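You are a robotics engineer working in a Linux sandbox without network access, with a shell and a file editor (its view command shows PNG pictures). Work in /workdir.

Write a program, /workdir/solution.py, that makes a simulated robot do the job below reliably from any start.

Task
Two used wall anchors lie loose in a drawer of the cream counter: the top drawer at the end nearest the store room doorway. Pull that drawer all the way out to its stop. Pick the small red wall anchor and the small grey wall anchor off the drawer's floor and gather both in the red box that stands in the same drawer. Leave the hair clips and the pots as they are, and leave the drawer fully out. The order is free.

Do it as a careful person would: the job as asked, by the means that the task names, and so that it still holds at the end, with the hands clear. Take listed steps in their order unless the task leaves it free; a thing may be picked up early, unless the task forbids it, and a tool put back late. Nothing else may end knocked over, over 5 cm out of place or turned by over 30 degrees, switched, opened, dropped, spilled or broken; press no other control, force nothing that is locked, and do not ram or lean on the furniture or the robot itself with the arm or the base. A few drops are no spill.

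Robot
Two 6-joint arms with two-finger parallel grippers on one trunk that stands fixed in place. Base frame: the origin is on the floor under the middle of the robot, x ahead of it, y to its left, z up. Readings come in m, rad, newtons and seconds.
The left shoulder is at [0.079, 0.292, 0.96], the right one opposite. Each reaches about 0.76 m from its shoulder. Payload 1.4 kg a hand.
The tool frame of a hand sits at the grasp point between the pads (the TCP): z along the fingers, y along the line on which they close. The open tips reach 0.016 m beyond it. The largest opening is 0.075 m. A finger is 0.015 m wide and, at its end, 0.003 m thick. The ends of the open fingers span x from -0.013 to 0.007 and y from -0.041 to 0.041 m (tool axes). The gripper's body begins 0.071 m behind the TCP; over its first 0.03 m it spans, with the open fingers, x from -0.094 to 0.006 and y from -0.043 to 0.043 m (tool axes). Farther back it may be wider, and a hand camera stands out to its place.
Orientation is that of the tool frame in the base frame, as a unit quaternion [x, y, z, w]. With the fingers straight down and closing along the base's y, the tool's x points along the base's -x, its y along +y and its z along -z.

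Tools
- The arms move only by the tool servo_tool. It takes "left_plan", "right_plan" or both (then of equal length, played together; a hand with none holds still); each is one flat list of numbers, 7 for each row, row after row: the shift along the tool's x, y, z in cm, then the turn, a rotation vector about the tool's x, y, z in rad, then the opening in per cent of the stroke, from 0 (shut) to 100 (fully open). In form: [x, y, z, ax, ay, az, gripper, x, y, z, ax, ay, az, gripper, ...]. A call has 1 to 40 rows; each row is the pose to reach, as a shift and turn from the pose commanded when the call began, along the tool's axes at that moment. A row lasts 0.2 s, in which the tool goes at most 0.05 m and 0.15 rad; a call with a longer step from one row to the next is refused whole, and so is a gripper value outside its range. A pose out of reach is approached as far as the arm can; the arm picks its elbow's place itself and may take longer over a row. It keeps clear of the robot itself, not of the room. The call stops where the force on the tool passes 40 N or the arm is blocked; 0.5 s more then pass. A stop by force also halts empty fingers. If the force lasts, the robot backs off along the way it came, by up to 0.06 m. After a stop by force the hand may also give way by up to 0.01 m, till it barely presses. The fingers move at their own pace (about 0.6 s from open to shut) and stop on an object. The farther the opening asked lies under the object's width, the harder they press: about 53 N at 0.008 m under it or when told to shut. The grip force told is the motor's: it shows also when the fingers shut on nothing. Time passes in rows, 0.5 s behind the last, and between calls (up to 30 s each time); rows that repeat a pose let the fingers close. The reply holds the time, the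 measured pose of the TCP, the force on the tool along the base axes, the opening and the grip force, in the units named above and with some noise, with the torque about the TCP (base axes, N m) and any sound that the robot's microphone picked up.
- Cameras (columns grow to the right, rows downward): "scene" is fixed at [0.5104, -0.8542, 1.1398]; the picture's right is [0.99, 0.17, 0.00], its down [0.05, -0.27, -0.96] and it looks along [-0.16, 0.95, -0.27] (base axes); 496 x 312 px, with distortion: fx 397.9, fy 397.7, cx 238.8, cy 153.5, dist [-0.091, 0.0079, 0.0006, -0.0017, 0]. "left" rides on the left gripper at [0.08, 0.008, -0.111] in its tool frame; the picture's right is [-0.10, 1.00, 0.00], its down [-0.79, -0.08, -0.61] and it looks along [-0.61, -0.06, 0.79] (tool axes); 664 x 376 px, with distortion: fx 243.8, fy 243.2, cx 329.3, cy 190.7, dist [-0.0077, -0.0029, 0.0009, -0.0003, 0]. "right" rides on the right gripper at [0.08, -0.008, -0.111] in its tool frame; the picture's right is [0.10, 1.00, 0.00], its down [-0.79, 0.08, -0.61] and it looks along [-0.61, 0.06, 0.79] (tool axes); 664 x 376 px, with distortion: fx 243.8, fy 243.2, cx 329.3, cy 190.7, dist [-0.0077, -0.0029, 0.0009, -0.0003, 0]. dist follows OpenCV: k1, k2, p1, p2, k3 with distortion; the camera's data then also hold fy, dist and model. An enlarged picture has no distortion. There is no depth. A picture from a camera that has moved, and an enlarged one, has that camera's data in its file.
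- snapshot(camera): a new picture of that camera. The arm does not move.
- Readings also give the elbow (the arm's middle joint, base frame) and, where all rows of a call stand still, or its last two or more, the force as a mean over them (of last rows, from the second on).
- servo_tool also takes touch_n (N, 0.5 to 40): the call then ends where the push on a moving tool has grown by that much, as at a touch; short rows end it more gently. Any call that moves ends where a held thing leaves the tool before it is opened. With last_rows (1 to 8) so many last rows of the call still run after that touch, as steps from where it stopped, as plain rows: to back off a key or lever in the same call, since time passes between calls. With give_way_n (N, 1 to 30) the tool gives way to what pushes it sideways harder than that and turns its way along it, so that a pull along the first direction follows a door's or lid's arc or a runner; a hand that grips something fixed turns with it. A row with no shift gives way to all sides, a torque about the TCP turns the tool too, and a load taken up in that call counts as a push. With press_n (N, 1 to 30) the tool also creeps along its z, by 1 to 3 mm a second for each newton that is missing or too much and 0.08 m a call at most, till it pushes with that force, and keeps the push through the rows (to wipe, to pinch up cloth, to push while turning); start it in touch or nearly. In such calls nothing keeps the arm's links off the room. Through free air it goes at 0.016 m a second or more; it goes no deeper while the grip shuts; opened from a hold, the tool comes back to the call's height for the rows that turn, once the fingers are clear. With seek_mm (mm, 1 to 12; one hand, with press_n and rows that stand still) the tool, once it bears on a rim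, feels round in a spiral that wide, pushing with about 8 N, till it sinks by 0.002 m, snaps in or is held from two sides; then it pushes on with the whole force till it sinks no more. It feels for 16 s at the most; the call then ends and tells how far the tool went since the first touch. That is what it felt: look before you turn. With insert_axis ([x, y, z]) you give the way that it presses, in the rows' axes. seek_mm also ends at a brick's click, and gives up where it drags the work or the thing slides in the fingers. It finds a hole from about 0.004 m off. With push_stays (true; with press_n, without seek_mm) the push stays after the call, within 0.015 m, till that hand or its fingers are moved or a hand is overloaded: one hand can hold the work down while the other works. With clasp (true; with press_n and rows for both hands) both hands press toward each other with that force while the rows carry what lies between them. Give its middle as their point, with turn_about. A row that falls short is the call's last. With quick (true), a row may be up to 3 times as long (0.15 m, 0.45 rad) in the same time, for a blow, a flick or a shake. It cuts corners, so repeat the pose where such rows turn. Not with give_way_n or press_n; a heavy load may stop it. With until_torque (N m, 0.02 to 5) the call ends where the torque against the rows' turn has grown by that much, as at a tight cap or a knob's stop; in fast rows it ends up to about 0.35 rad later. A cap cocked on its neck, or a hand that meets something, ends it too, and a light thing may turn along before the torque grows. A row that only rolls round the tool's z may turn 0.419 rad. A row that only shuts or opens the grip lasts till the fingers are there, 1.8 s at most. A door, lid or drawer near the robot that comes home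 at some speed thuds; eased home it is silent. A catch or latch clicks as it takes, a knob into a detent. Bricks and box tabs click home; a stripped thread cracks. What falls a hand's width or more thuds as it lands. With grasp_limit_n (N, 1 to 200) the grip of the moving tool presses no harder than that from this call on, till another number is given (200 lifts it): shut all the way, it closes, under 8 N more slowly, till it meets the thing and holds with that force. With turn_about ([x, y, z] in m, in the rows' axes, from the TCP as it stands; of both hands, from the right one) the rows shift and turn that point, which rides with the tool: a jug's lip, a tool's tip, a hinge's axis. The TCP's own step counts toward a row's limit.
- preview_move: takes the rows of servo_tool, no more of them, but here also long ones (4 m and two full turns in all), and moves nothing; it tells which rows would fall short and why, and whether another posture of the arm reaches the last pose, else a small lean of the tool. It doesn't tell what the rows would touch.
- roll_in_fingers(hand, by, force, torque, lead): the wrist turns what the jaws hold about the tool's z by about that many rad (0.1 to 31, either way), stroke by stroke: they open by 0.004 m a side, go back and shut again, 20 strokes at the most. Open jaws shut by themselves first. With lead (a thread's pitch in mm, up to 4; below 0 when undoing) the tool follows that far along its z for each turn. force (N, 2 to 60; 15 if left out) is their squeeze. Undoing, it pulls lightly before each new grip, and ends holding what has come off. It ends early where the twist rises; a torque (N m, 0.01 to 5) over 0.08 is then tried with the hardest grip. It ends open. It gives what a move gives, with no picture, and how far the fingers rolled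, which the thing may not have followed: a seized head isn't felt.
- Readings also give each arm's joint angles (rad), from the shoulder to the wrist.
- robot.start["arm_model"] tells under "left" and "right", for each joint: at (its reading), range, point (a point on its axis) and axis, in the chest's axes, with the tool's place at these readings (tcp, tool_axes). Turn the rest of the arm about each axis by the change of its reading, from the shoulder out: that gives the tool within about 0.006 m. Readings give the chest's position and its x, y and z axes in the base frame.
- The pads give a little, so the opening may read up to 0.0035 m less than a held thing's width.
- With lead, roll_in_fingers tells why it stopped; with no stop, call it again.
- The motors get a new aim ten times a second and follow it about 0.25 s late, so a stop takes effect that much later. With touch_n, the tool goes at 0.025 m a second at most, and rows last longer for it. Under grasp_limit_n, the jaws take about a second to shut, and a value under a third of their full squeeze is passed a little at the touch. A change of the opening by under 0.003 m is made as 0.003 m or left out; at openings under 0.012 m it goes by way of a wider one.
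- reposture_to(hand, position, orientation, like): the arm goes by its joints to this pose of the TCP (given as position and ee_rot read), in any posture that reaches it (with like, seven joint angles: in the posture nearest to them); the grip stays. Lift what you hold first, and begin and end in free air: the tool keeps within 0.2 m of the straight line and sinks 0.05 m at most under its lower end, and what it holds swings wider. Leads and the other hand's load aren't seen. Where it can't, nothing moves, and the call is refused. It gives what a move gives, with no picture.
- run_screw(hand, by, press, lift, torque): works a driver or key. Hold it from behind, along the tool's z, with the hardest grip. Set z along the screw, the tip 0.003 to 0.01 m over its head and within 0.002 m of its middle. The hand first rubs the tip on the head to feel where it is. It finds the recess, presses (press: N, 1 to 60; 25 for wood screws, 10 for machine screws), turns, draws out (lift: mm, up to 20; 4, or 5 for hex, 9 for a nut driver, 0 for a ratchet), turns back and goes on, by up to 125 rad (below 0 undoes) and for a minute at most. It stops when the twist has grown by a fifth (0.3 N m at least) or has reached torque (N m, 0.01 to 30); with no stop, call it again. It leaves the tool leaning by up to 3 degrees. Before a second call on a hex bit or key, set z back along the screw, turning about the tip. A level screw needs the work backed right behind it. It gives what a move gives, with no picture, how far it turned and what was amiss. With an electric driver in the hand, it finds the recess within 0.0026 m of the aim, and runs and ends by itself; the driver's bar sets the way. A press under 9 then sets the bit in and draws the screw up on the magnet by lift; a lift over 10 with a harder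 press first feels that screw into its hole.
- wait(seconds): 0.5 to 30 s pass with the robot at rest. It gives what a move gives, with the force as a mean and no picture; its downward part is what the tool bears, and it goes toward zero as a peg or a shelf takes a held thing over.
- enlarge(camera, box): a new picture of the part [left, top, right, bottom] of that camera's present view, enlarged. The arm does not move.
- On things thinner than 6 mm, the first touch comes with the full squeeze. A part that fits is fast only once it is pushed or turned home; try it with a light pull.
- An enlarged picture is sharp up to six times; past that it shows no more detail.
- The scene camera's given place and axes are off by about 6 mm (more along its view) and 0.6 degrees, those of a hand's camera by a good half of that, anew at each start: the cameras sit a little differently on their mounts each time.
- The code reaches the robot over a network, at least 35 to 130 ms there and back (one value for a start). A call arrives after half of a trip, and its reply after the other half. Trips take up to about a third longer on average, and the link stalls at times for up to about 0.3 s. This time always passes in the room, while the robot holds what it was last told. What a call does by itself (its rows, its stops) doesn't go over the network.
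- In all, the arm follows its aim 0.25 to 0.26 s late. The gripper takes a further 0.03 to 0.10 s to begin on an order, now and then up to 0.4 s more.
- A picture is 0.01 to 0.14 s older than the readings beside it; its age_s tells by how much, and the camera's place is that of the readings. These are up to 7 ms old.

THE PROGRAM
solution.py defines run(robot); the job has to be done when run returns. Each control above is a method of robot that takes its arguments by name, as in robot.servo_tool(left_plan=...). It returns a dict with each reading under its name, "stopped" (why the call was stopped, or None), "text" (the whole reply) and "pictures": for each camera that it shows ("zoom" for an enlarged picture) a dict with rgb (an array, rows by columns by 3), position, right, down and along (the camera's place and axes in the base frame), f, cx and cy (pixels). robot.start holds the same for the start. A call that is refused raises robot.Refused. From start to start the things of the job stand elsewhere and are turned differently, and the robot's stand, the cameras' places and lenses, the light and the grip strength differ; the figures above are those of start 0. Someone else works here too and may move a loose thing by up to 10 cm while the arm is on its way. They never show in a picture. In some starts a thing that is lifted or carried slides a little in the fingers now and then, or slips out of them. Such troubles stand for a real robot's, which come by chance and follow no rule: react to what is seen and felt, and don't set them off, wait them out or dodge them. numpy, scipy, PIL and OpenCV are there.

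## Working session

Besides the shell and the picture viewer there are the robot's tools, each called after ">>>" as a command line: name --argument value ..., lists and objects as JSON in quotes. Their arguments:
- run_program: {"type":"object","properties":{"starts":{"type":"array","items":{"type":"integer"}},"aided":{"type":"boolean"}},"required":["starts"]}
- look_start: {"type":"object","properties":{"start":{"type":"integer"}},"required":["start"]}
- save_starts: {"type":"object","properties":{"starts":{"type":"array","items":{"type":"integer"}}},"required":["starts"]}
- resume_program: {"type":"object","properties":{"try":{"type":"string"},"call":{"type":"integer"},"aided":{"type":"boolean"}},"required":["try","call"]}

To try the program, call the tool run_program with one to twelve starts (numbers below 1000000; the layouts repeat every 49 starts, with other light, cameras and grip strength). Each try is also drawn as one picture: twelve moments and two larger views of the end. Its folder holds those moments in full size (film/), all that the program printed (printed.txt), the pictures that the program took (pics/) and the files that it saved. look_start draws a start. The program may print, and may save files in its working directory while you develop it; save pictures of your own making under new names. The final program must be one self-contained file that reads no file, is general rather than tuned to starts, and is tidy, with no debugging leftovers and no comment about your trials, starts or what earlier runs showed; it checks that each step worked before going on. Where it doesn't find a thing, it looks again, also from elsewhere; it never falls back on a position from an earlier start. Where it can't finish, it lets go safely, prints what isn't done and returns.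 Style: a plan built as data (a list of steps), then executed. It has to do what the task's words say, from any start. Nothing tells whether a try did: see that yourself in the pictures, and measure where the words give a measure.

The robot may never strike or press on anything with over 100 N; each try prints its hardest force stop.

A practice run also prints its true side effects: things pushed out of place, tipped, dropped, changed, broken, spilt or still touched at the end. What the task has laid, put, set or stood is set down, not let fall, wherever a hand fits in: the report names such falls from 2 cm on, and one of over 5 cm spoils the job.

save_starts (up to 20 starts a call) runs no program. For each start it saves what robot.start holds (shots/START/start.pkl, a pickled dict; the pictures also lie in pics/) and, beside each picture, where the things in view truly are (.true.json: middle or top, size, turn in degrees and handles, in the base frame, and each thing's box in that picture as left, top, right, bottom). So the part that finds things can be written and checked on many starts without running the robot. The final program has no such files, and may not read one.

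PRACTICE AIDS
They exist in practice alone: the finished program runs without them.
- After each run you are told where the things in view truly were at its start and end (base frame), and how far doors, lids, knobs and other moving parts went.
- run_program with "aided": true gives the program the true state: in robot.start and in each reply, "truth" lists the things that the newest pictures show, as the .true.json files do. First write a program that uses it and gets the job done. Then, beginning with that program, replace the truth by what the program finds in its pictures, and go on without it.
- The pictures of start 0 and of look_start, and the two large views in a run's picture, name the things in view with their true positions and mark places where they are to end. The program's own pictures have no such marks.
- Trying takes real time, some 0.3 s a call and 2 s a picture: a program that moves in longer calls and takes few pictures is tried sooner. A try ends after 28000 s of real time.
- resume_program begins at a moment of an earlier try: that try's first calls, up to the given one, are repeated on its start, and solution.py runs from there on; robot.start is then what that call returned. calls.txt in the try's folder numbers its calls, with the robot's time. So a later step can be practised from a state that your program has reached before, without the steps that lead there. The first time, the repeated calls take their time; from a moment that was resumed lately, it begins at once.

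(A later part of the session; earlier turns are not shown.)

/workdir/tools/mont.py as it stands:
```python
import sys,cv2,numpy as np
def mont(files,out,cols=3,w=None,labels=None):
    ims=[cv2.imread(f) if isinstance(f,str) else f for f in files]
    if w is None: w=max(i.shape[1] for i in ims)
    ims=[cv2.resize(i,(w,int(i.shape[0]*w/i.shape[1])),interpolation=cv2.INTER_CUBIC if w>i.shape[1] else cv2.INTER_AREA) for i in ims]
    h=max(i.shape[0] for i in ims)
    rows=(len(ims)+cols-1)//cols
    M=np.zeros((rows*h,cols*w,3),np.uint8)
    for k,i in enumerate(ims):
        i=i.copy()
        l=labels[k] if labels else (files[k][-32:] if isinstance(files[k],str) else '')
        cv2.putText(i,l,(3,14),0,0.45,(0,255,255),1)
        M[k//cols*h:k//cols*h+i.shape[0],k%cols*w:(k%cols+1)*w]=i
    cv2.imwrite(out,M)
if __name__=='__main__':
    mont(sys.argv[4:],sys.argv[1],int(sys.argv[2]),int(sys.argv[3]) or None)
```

View /workdir/view/a.png

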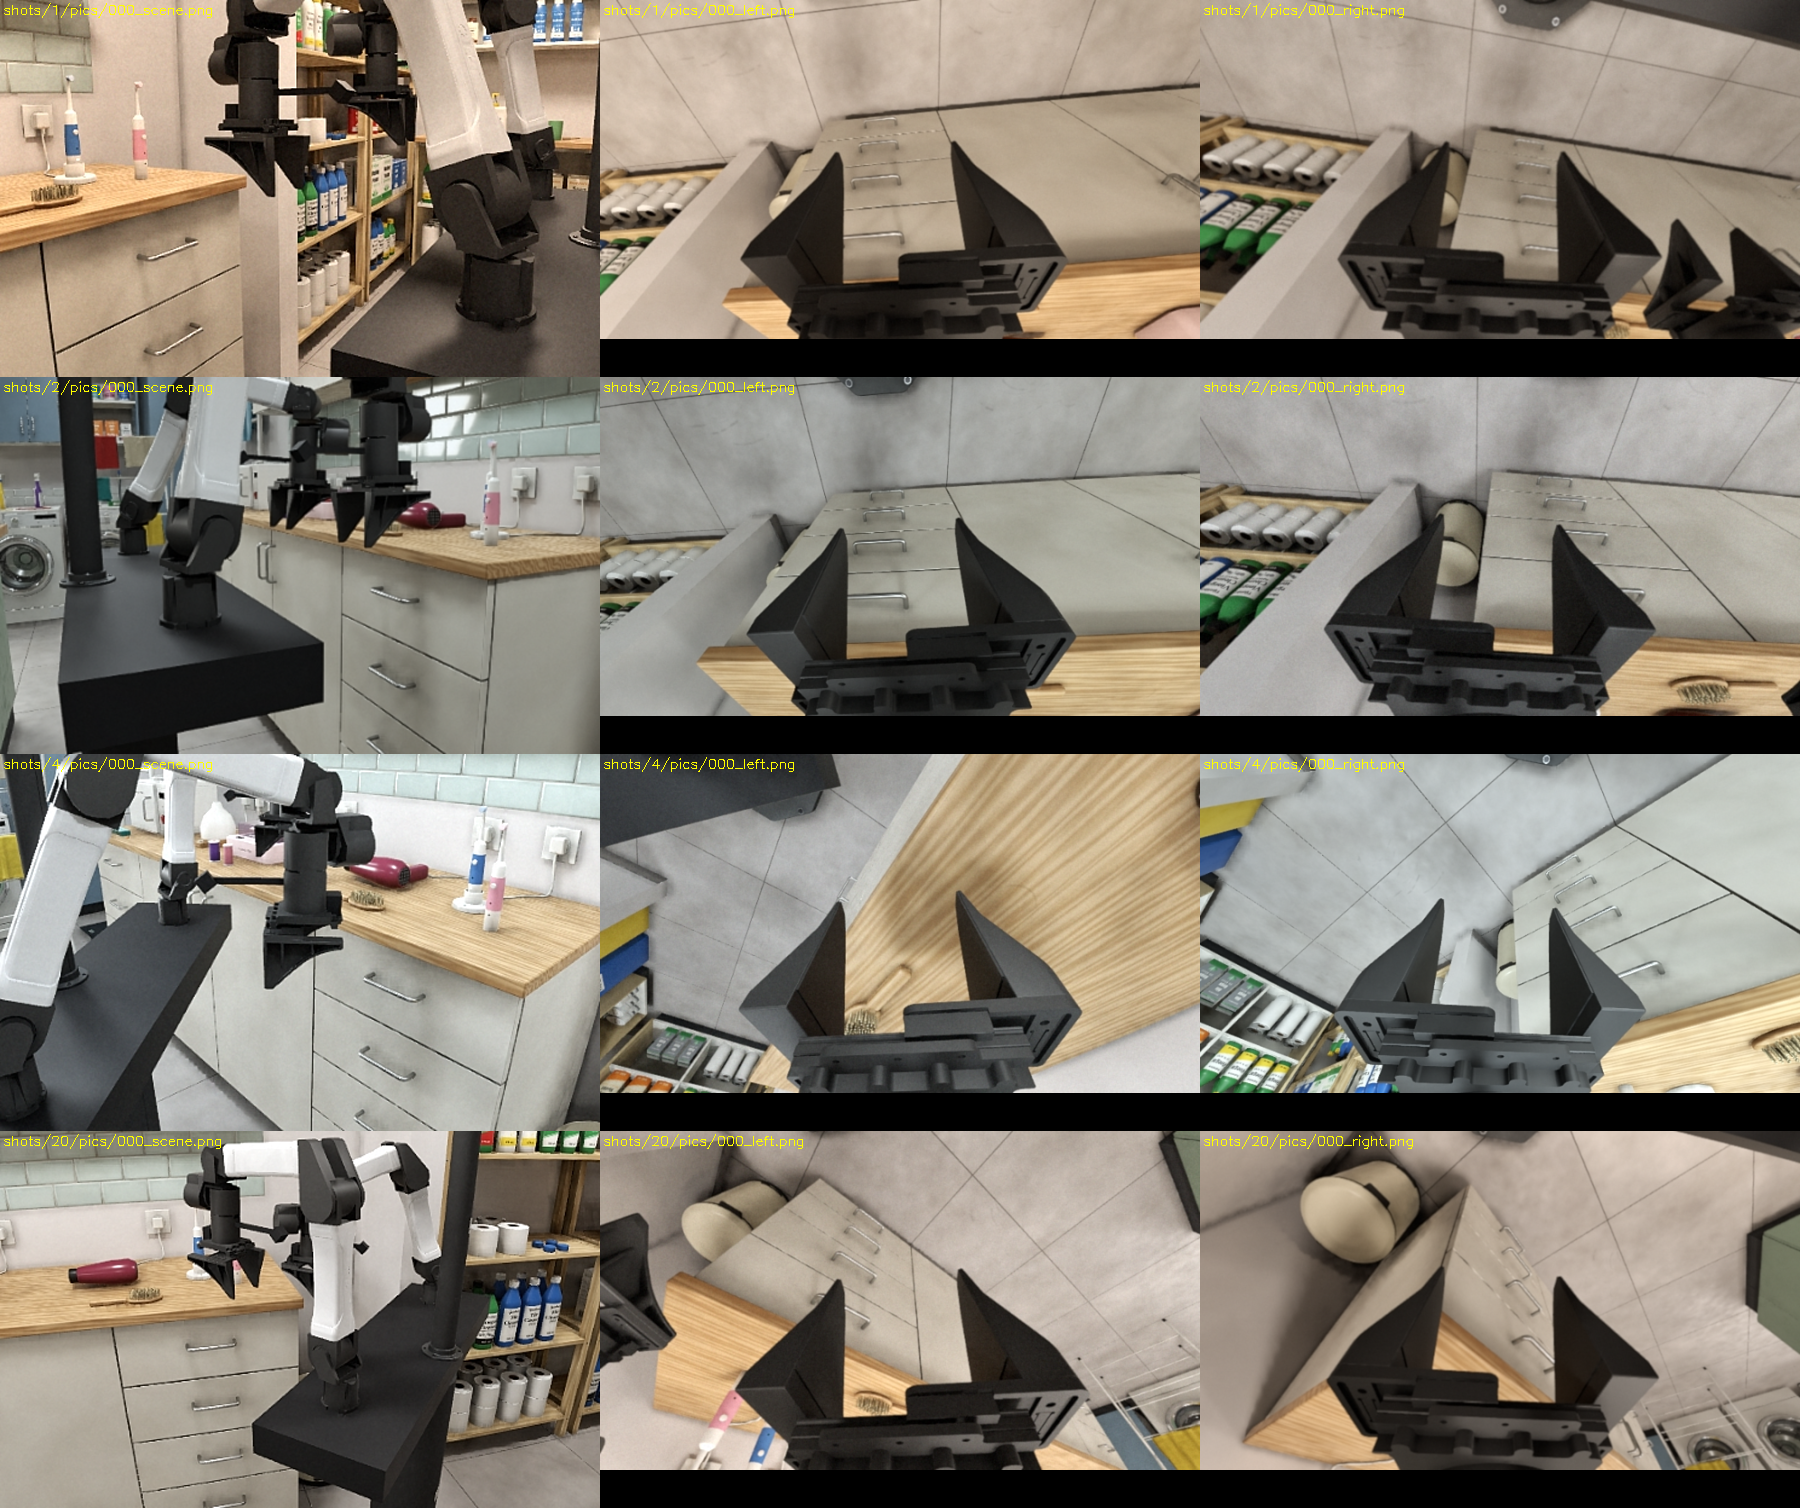

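```bash
cd /workdir; python3 -c "
import pickle,json
for i in list(range(40,50))+[53,69]:
    s=pickle.load(open(f'shots/{i}/start.pkl','rb'))
    T={}
    for c in ['scene','left','right']:
        for t in json.load(open(f'shots/{i}/pics/000_{c}.true.json'))['things']: T[t['name']]=t
    print(i,s['left_position'],s['right_position'],s['chest position'],s['pictures']['scene']['position'], [s['pictures'][c]['rgb'].shape for c in s['pictures']], [s['pictures'][c]['f'] for c in s['pictures']])
    for n,t in T.items():
        if 'drawer' in n: print('    ',n,{k:v for k,v in t.items() if k not in('name','box','moves','now')})
"
f=""; for i in $(seq 0 24); do f="$f shots/$i/pics/000_scene.png"; done; python3 tools/mont.py view/a.png 5 400 $f;  f=""; for i in $(seq 25 49); do f="$f shots/$i/pics/000_scene.png"; done; python3 tools/mont.py view/b.png 5 400 $f
```

```text
40 [0.3192, 0.0928, 0.9376] [0.3391, -0.2002, 0.9738] [-0.0001, -0.0001, 0.9598] [ 0.3325 -0.9022  1.1281] [(312, 496, 3), (376, 664, 3), (376, 664, 3)] [397.9, 243.8, 243.8]
     grooming counter far right top drawer {'centre': [0.859, 0.0, 0.729], 'handles': [[0.645, 0.0, 0.771]], 'axis': [-1.0, 0.0, 0.0], 'shut_open': [0.0, 0.39]}
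41 [0.3113, 0.1195, 0.9897] [0.3706, -0.1332, 0.9372] [-0.0001, 0.0001, 0.96] [ 0.236  -0.8272  1.0673] [(312, 496, 3), (376, 664, 3), (376, 664, 3)] [397.9, 243.8, 243.8]
     grooming counter far right top drawer {'centre': [0.859, 0.05, 0.729], 'handles': [[0.645, 0.05, 0.771]], 'axis': [-1.0, 0.0, 0.0], 'shut_open': [0.0, 0.39]}
42 [0.3415, 0.1988, 0.9587] [0.3239, -0.0844, 0.9372] [-0.0001, 0.0001, 0.9599] [0.0835 0.8045 1.0354] [(312, 496, 3), (376, 664, 3), (376, 664, 3)] [397.9, 243.8, 243.8]
     grooming counter far right top drawer {'centre': [0.859, 0.1, 0.729], 'handles': [[0.645, 0.1, 0.771]], 'axis': [-1.0, 0.0, 0.0], 'shut_open': [0.0, 0.39]}
43 [0.2884, 0.1679, 1.0193] [0.3179, -0.1045, 0.9833] [-0.0001, -0.0, 0.96] [0.5518 0.8508 1.1371] [(312, 496, 3), (376, 664, 3), (376, 664, 3)] [397.9, 243.8, 243.8]
     grooming counter far right top drawer {'centre': [0.809, 0.1, 0.729], 'handles': [[0.595, 0.1, 0.771]], 'axis': [-1.0, 0.0, 0.0], 'shut_open': [0.0, 0.39]}
44 [0.3153, 0.0998, 0.9802] [0.2934, -0.1579, 0.9897] [-0.0002, -0.0001, 0.9598] [-0.0149 -0.6807  1.207 ] [(312, 496, 3), (376, 664, 3), (376, 664, 3)] [397.9, 243.8, 243.8]
     grooming counter far right top drawer {'centre': [0.859, 0.05, 0.729], 'handles': [[0.645, 0.05, 0.771]], 'axis': [-1.0, 0.0, 0.0], 'shut_open': [0.0, 0.39]}
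45 [0.2592, 0.082, 0.9883] [0.3776, -0.2083, 0.9363] [-0.0002, -0.0, 0.9599] [ 0.4157 -0.9199  1.1329] [(312, 496, 3), (376, 664, 3), (376, 664, 3)] [397.9, 243.8, 243.8]
     grooming counter far right top drawer {'centre': [0.809, 0.05, 0.729], 'handles': [[0.595, 0.05, 0.771]], 'axis': [-1.0, 0.0, 0.0], 'shut_open': [0.0, 0.39]}
46 [0.3157, 0.1057, 0.9373] [0.2854, -0.1724, 1.0149] [-0.0, -0.0, 0.9598] [ 0.1313 -0.8479  1.084 ] [(312, 496, 3), (376, 664, 3), (376, 664, 3)] [397.9, 243.8, 243.8]
     grooming counter far right top drawer {'centre': [0.809, 0.0, 0.729], 'handles': [[0.595, 0.0, 0.771]], 'axis': [-1.0, 0.0, 0.0], 'shut_open': [0.0, 0.39]}
47 [0.3437, 0.1934, 0.974] [0.3114, -0.118, 0.9967] [-0.0, 0.0001, 0.9599] [0.1406 0.8663 1.0545] [(312, 496, 3), (376, 664, 3), (376, 664, 3)] [397.9, 243.8, 243.8]
     grooming counter far right top drawer {'centre': [0.759, 0.05, 0.729], 'handles': [[0.545, 0.05, 0.771]], 'axis': [-1.0, 0.0, 0.0], 'shut_open': [0.0, 0.39]}
48 [0.2929, 0.1612, 1.004] [0.3215, -0.0905, 0.9371] [0.0001, 0.0, 0.9598] [-0.013   0.812   1.0592] [(312, 496, 3), (376, 664, 3), (376, 664, 3)] [397.9, 243.8, 243.8]
     grooming counter far right top drawer {'centre': [0.759, 0.1, 0.729], 'handles': [[0.545, 0.1, 0.771]], 'axis': [-1.0, 0.0, 0.0], 'shut_open': [0.0, 0.39]}
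49 [0.3067, 0.1341, 1.0079] [0.3686, -0.1415, 0.9373] [0.0, -0.0001, 0.96] [0.02   0.6952 1.1994] [(312, 496, 3), (376, 664, 3), (376, 664, 3)] [397.9, 243.8, 243.8]
     grooming counter far right top drawer {'centre': [0.809, 0.05, 0.729], 'handles': [[0.595, 0.05, 0.771]], 'axis': [-1.0, 0.0, 0.0], 'shut_open': [0.0, 0.39]}
53 [0.2333, 0.4961, 0.9752] [0.2665, -0.0637, 1.0039] [-0.0, -0.0001, 0.96] [ 0.9348 -0.4759  1.2724] [(312, 496, 3), (376, 664, 3), (376, 664, 3)] [397.9, 243.8, 243.8]
     grooming counter far right top drawer {'centre': [0.678, 0.325, 0.729], 'handles': [[0.527, 0.173, 0.771]], 'axis': [-0.71, -0.71, 0.0], 'shut_open': [0.0, 0.39]}
69 [0.303, 0.2536, 1.0273] [0.2956, -0.4075, 0.9731] [0.0, -0.0001, 0.96] [0.5195 0.8055 1.0934] [(312, 496, 3), (376, 664, 3), (376, 664, 3)] [397.9, 243.8, 243.8]
     grooming counter far right top drawer {'centre': [0.678, -0.042, 0.729], 'handles': [[0.527, 0.11, 0.771]], 'axis': [-0.71, 0.71, 0.0], 'shut_open': [0.0, 0.39]}
```

View /workdir/view/a.png

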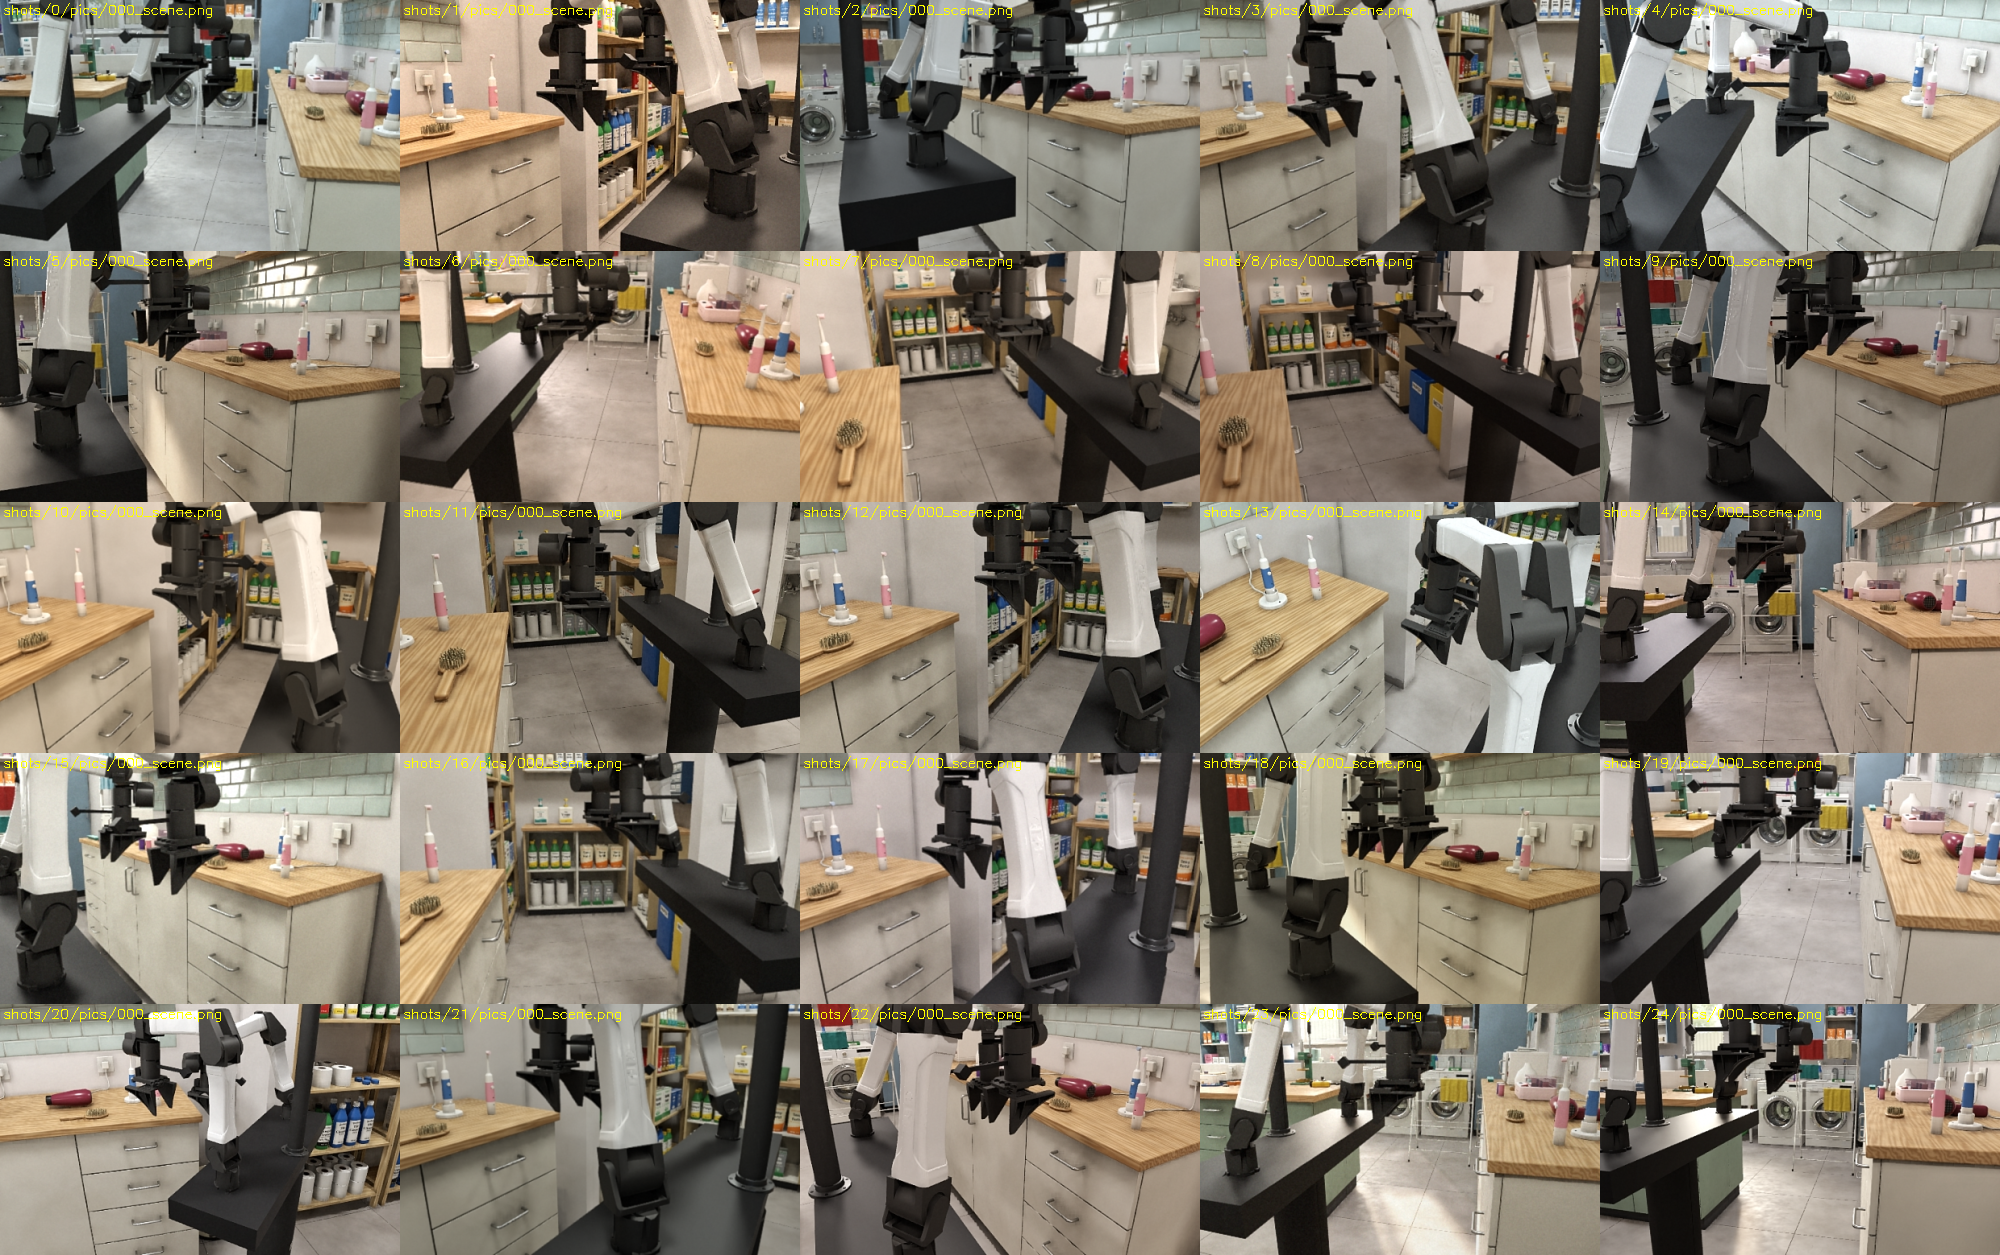

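View /workdir/view/b.png

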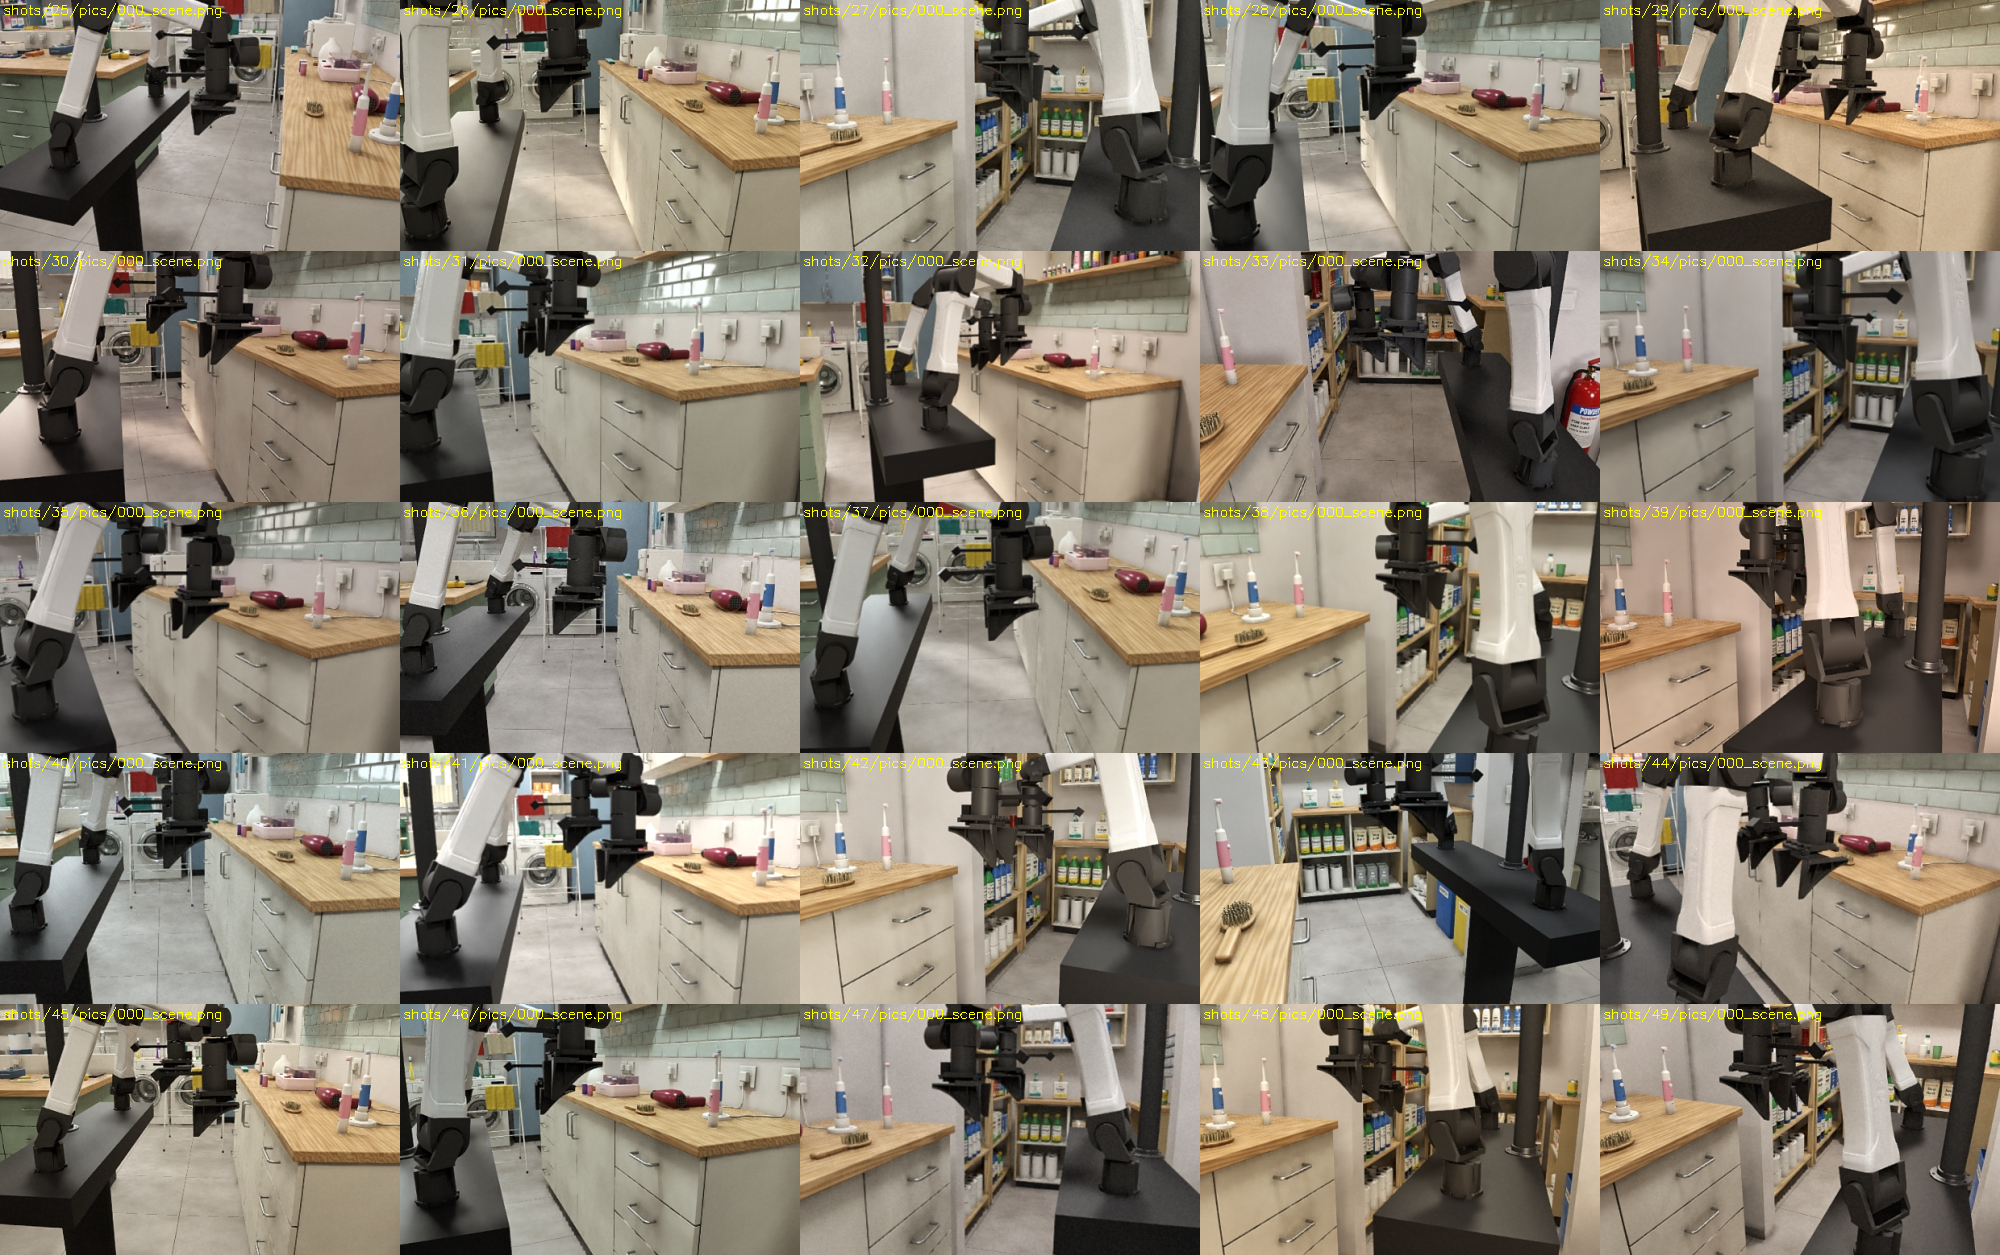

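```bash
cd /workdir; cat > tools/geo.py <<'E'
import numpy as np,cv2,pickle,json
def load(i): return pickle.load(open(f'/workdir/shots/{i}/start.pkl','rb'))
def proj(p,X):
    X=np.atleast_2d(np.array(X,float))-np.array(p['position'])
    R=np.array([p['right'],p['down'],p['along']])
    K=np.array([[p['f'],0,p['cx']],[0,p.get('fy',p['f']),p['cy']],[0,0,1]])
    return cv2.projectPoints((X@R.T),np.zeros(3),np.zeros(3),K,np.array(p.get('dist',np.zeros(5)),float))[0][:,0]
def ray(p,uv):
    K=np.array([[p['f'],0,p['cx']],[0,p.get('fy',p['f']),p['cy']],[0,0,1]])
    n=cv2.undistortPoints(np.array(uv,float).reshape(-1,1,2),K,np.array(p.get('dist',np.zeros(5)),float))[:,0]
    R=np.array([p['right'],p['down'],p['along']])
    d=np.c_[n,np.ones(len(n))]@R
    return d/np.linalg.norm(d,axis=1,keepdims=True)
def tri(obs):
    A=np.zeros((3,3));b=np.zeros(3)
    for p,uv in obs:
        d=ray(p,uv)[0];M=np.eye(3)-np.outer(d,d);A+=M;b+=M@np.array(p['position'])
    return np.linalg.solve(A,b)
E
python3 - <<'E'
import sys;sys.path.insert(0,'tools')
from geo import *
P=lambda i:load(i)['pictures']['scene']
k=496/600
# beam front right top / bottom corner
print(tri([(P(2),(323*k,(643-377)*k)),(P(32),((995-800)*1.24,(441-251)*1.24)),(P(29),((1831-1600)*1.24,198*1.24)),(P(36),((431-400)*1.24,(686-502)*1.24))]))
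print(tri([(P(2),(323*k,(702-377)*k)),(P(32),((995-800)*1.24,(465-251)*1.24)),(P(29),((1831-1600)*1.24,238*1.24)),(P(36),((433-400)*1.24,(715-502)*1.24))]))
from mont import mont
ims=[]
for i in [2,6,20,32,11,25]:
    p=P(i);im=cv2.resize(p['rgb'][:,:,::-1],None,fx=2,fy=2,interpolation=cv2.INTER_CUBIC)
    ims.append(im)
mont(ims,'view/a.png',2)
E
```

```text
[ 0.14748571 -0.45647192  0.8733819 ]
[ 0.14441631 -0.46214105  0.82101265]
```

View /workdir/view/a.png

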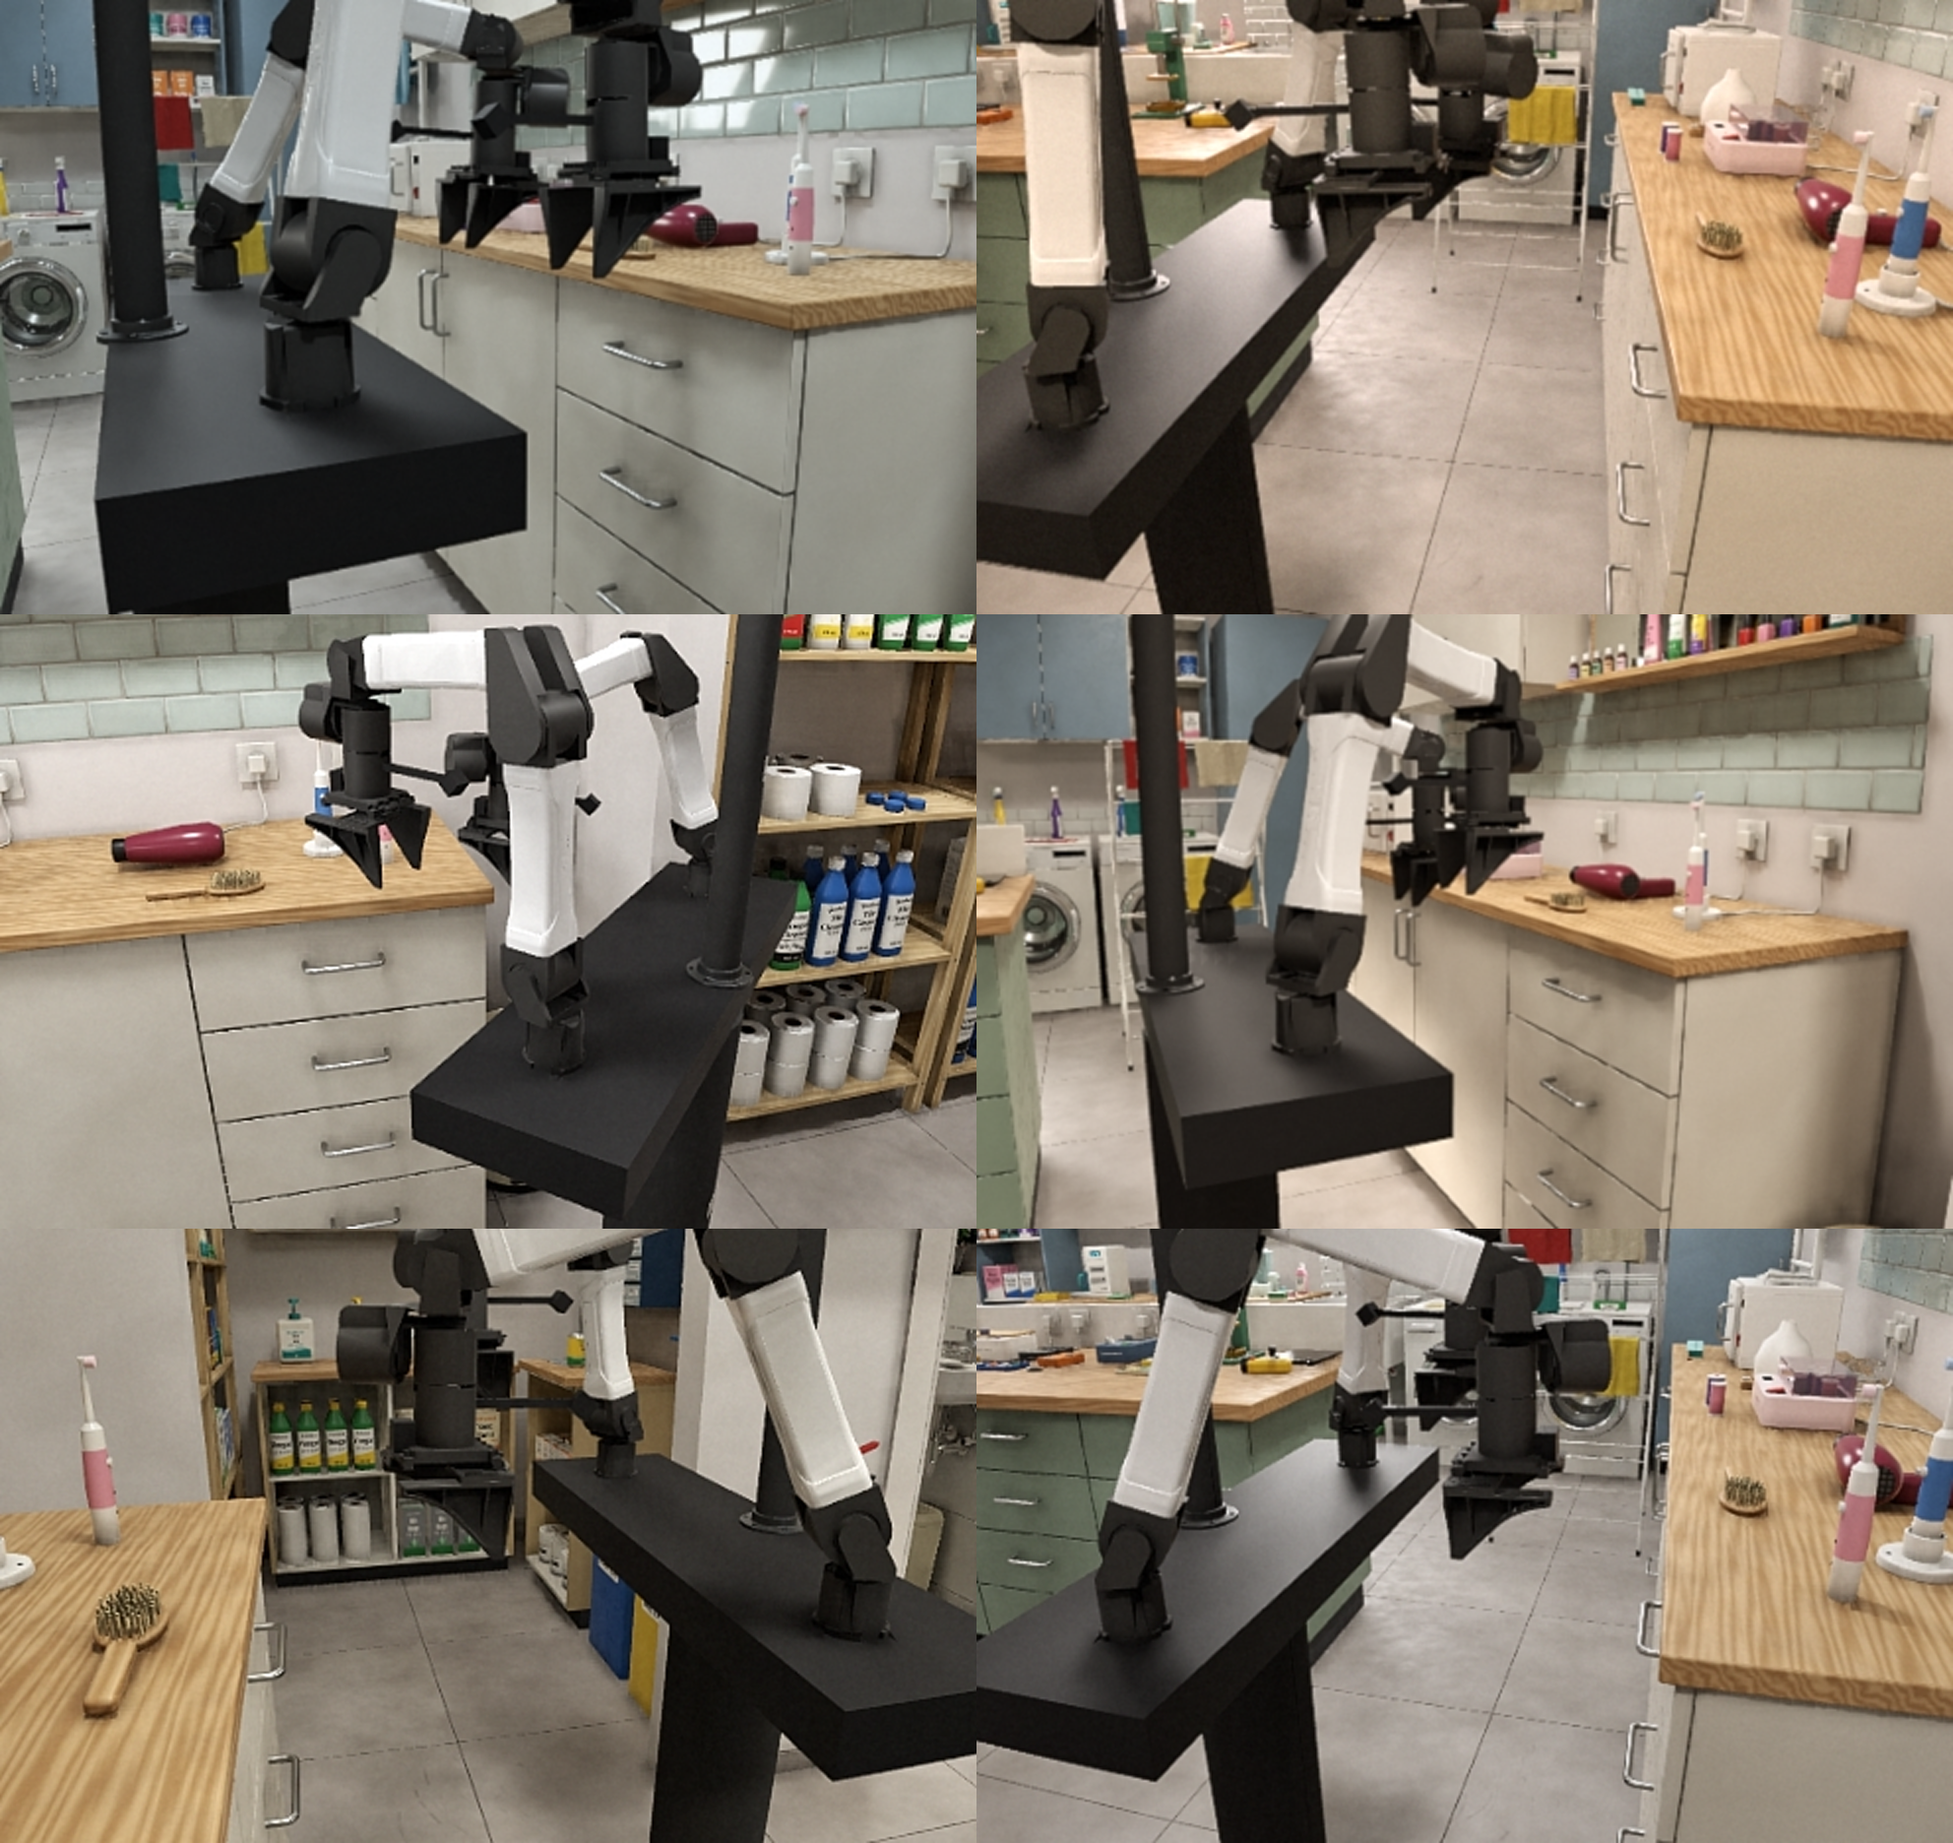

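```bash
cd /workdir; cat >> tools/geo.py <<'E'
def truth_frame(i):
    for c in ['scene','left','right']:
        for t in json.load(open(f'/workdir/shots/{i}/pics/000_{c}.true.json'))['things']:
            if 'top drawer' in t['name'] and 'far right' in t['name']:
                a=-np.array(t['axis']);a/=np.linalg.norm(a)
                R=np.array([a,np.cross([0,0,1],a),[0,0,1]]).T
                o=np.array(t['handles'][0]);o[2]=0
                return o,R
def incounter(i,c='scene'):
    p=dict(load(i)['pictures'][c]);o,R=truth_frame(i)
    p['position']=R.T@(p['position']-o)
    for k in ['right','down','along']: p[k]=R.T@p[k]
    return p
E
python3 - <<'E'
import sys;sys.path.insert(0,'tools')
from geo import *
from mont import mont
# rectify onto the plane x=0.03 of the counter frame
ims=[]
for i in [20,2,1,4,29,38]:
    p=incounter(i)
    ys=np.arange(0.4,-0.3,-0.001);zs=np.arange(0.92,0.3,-0.001)
    Y,Z=np.meshgrid(ys,zs)
    uv=proj(p,np.c_[np.full(Y.size,0.03),Y.ravel(),Z.ravel()]).reshape(*Y.shape,2).astype(np.float32)
    im=cv2.remap(p['rgb'][:,:,::-1],uv[...,0],uv[...,1],cv2.INTER_CUBIC)
    for y in np.arange(0.4,-0.3,-0.1): cv2.putText(im,'|%.1f'%y,(int((0.4-y)*1000)-2,610),0,0.4,(0,0,255))
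    for z in np.arange(0.9,0.3,-0.05): cv2.putText(im,'_%.2f'%z,(0,int((0.92-z)*1000)),0,0.4,(0,0,255))
    ims.append(im)
mont(ims,'view/a.png',3)
E
```

```text
(no output)
```

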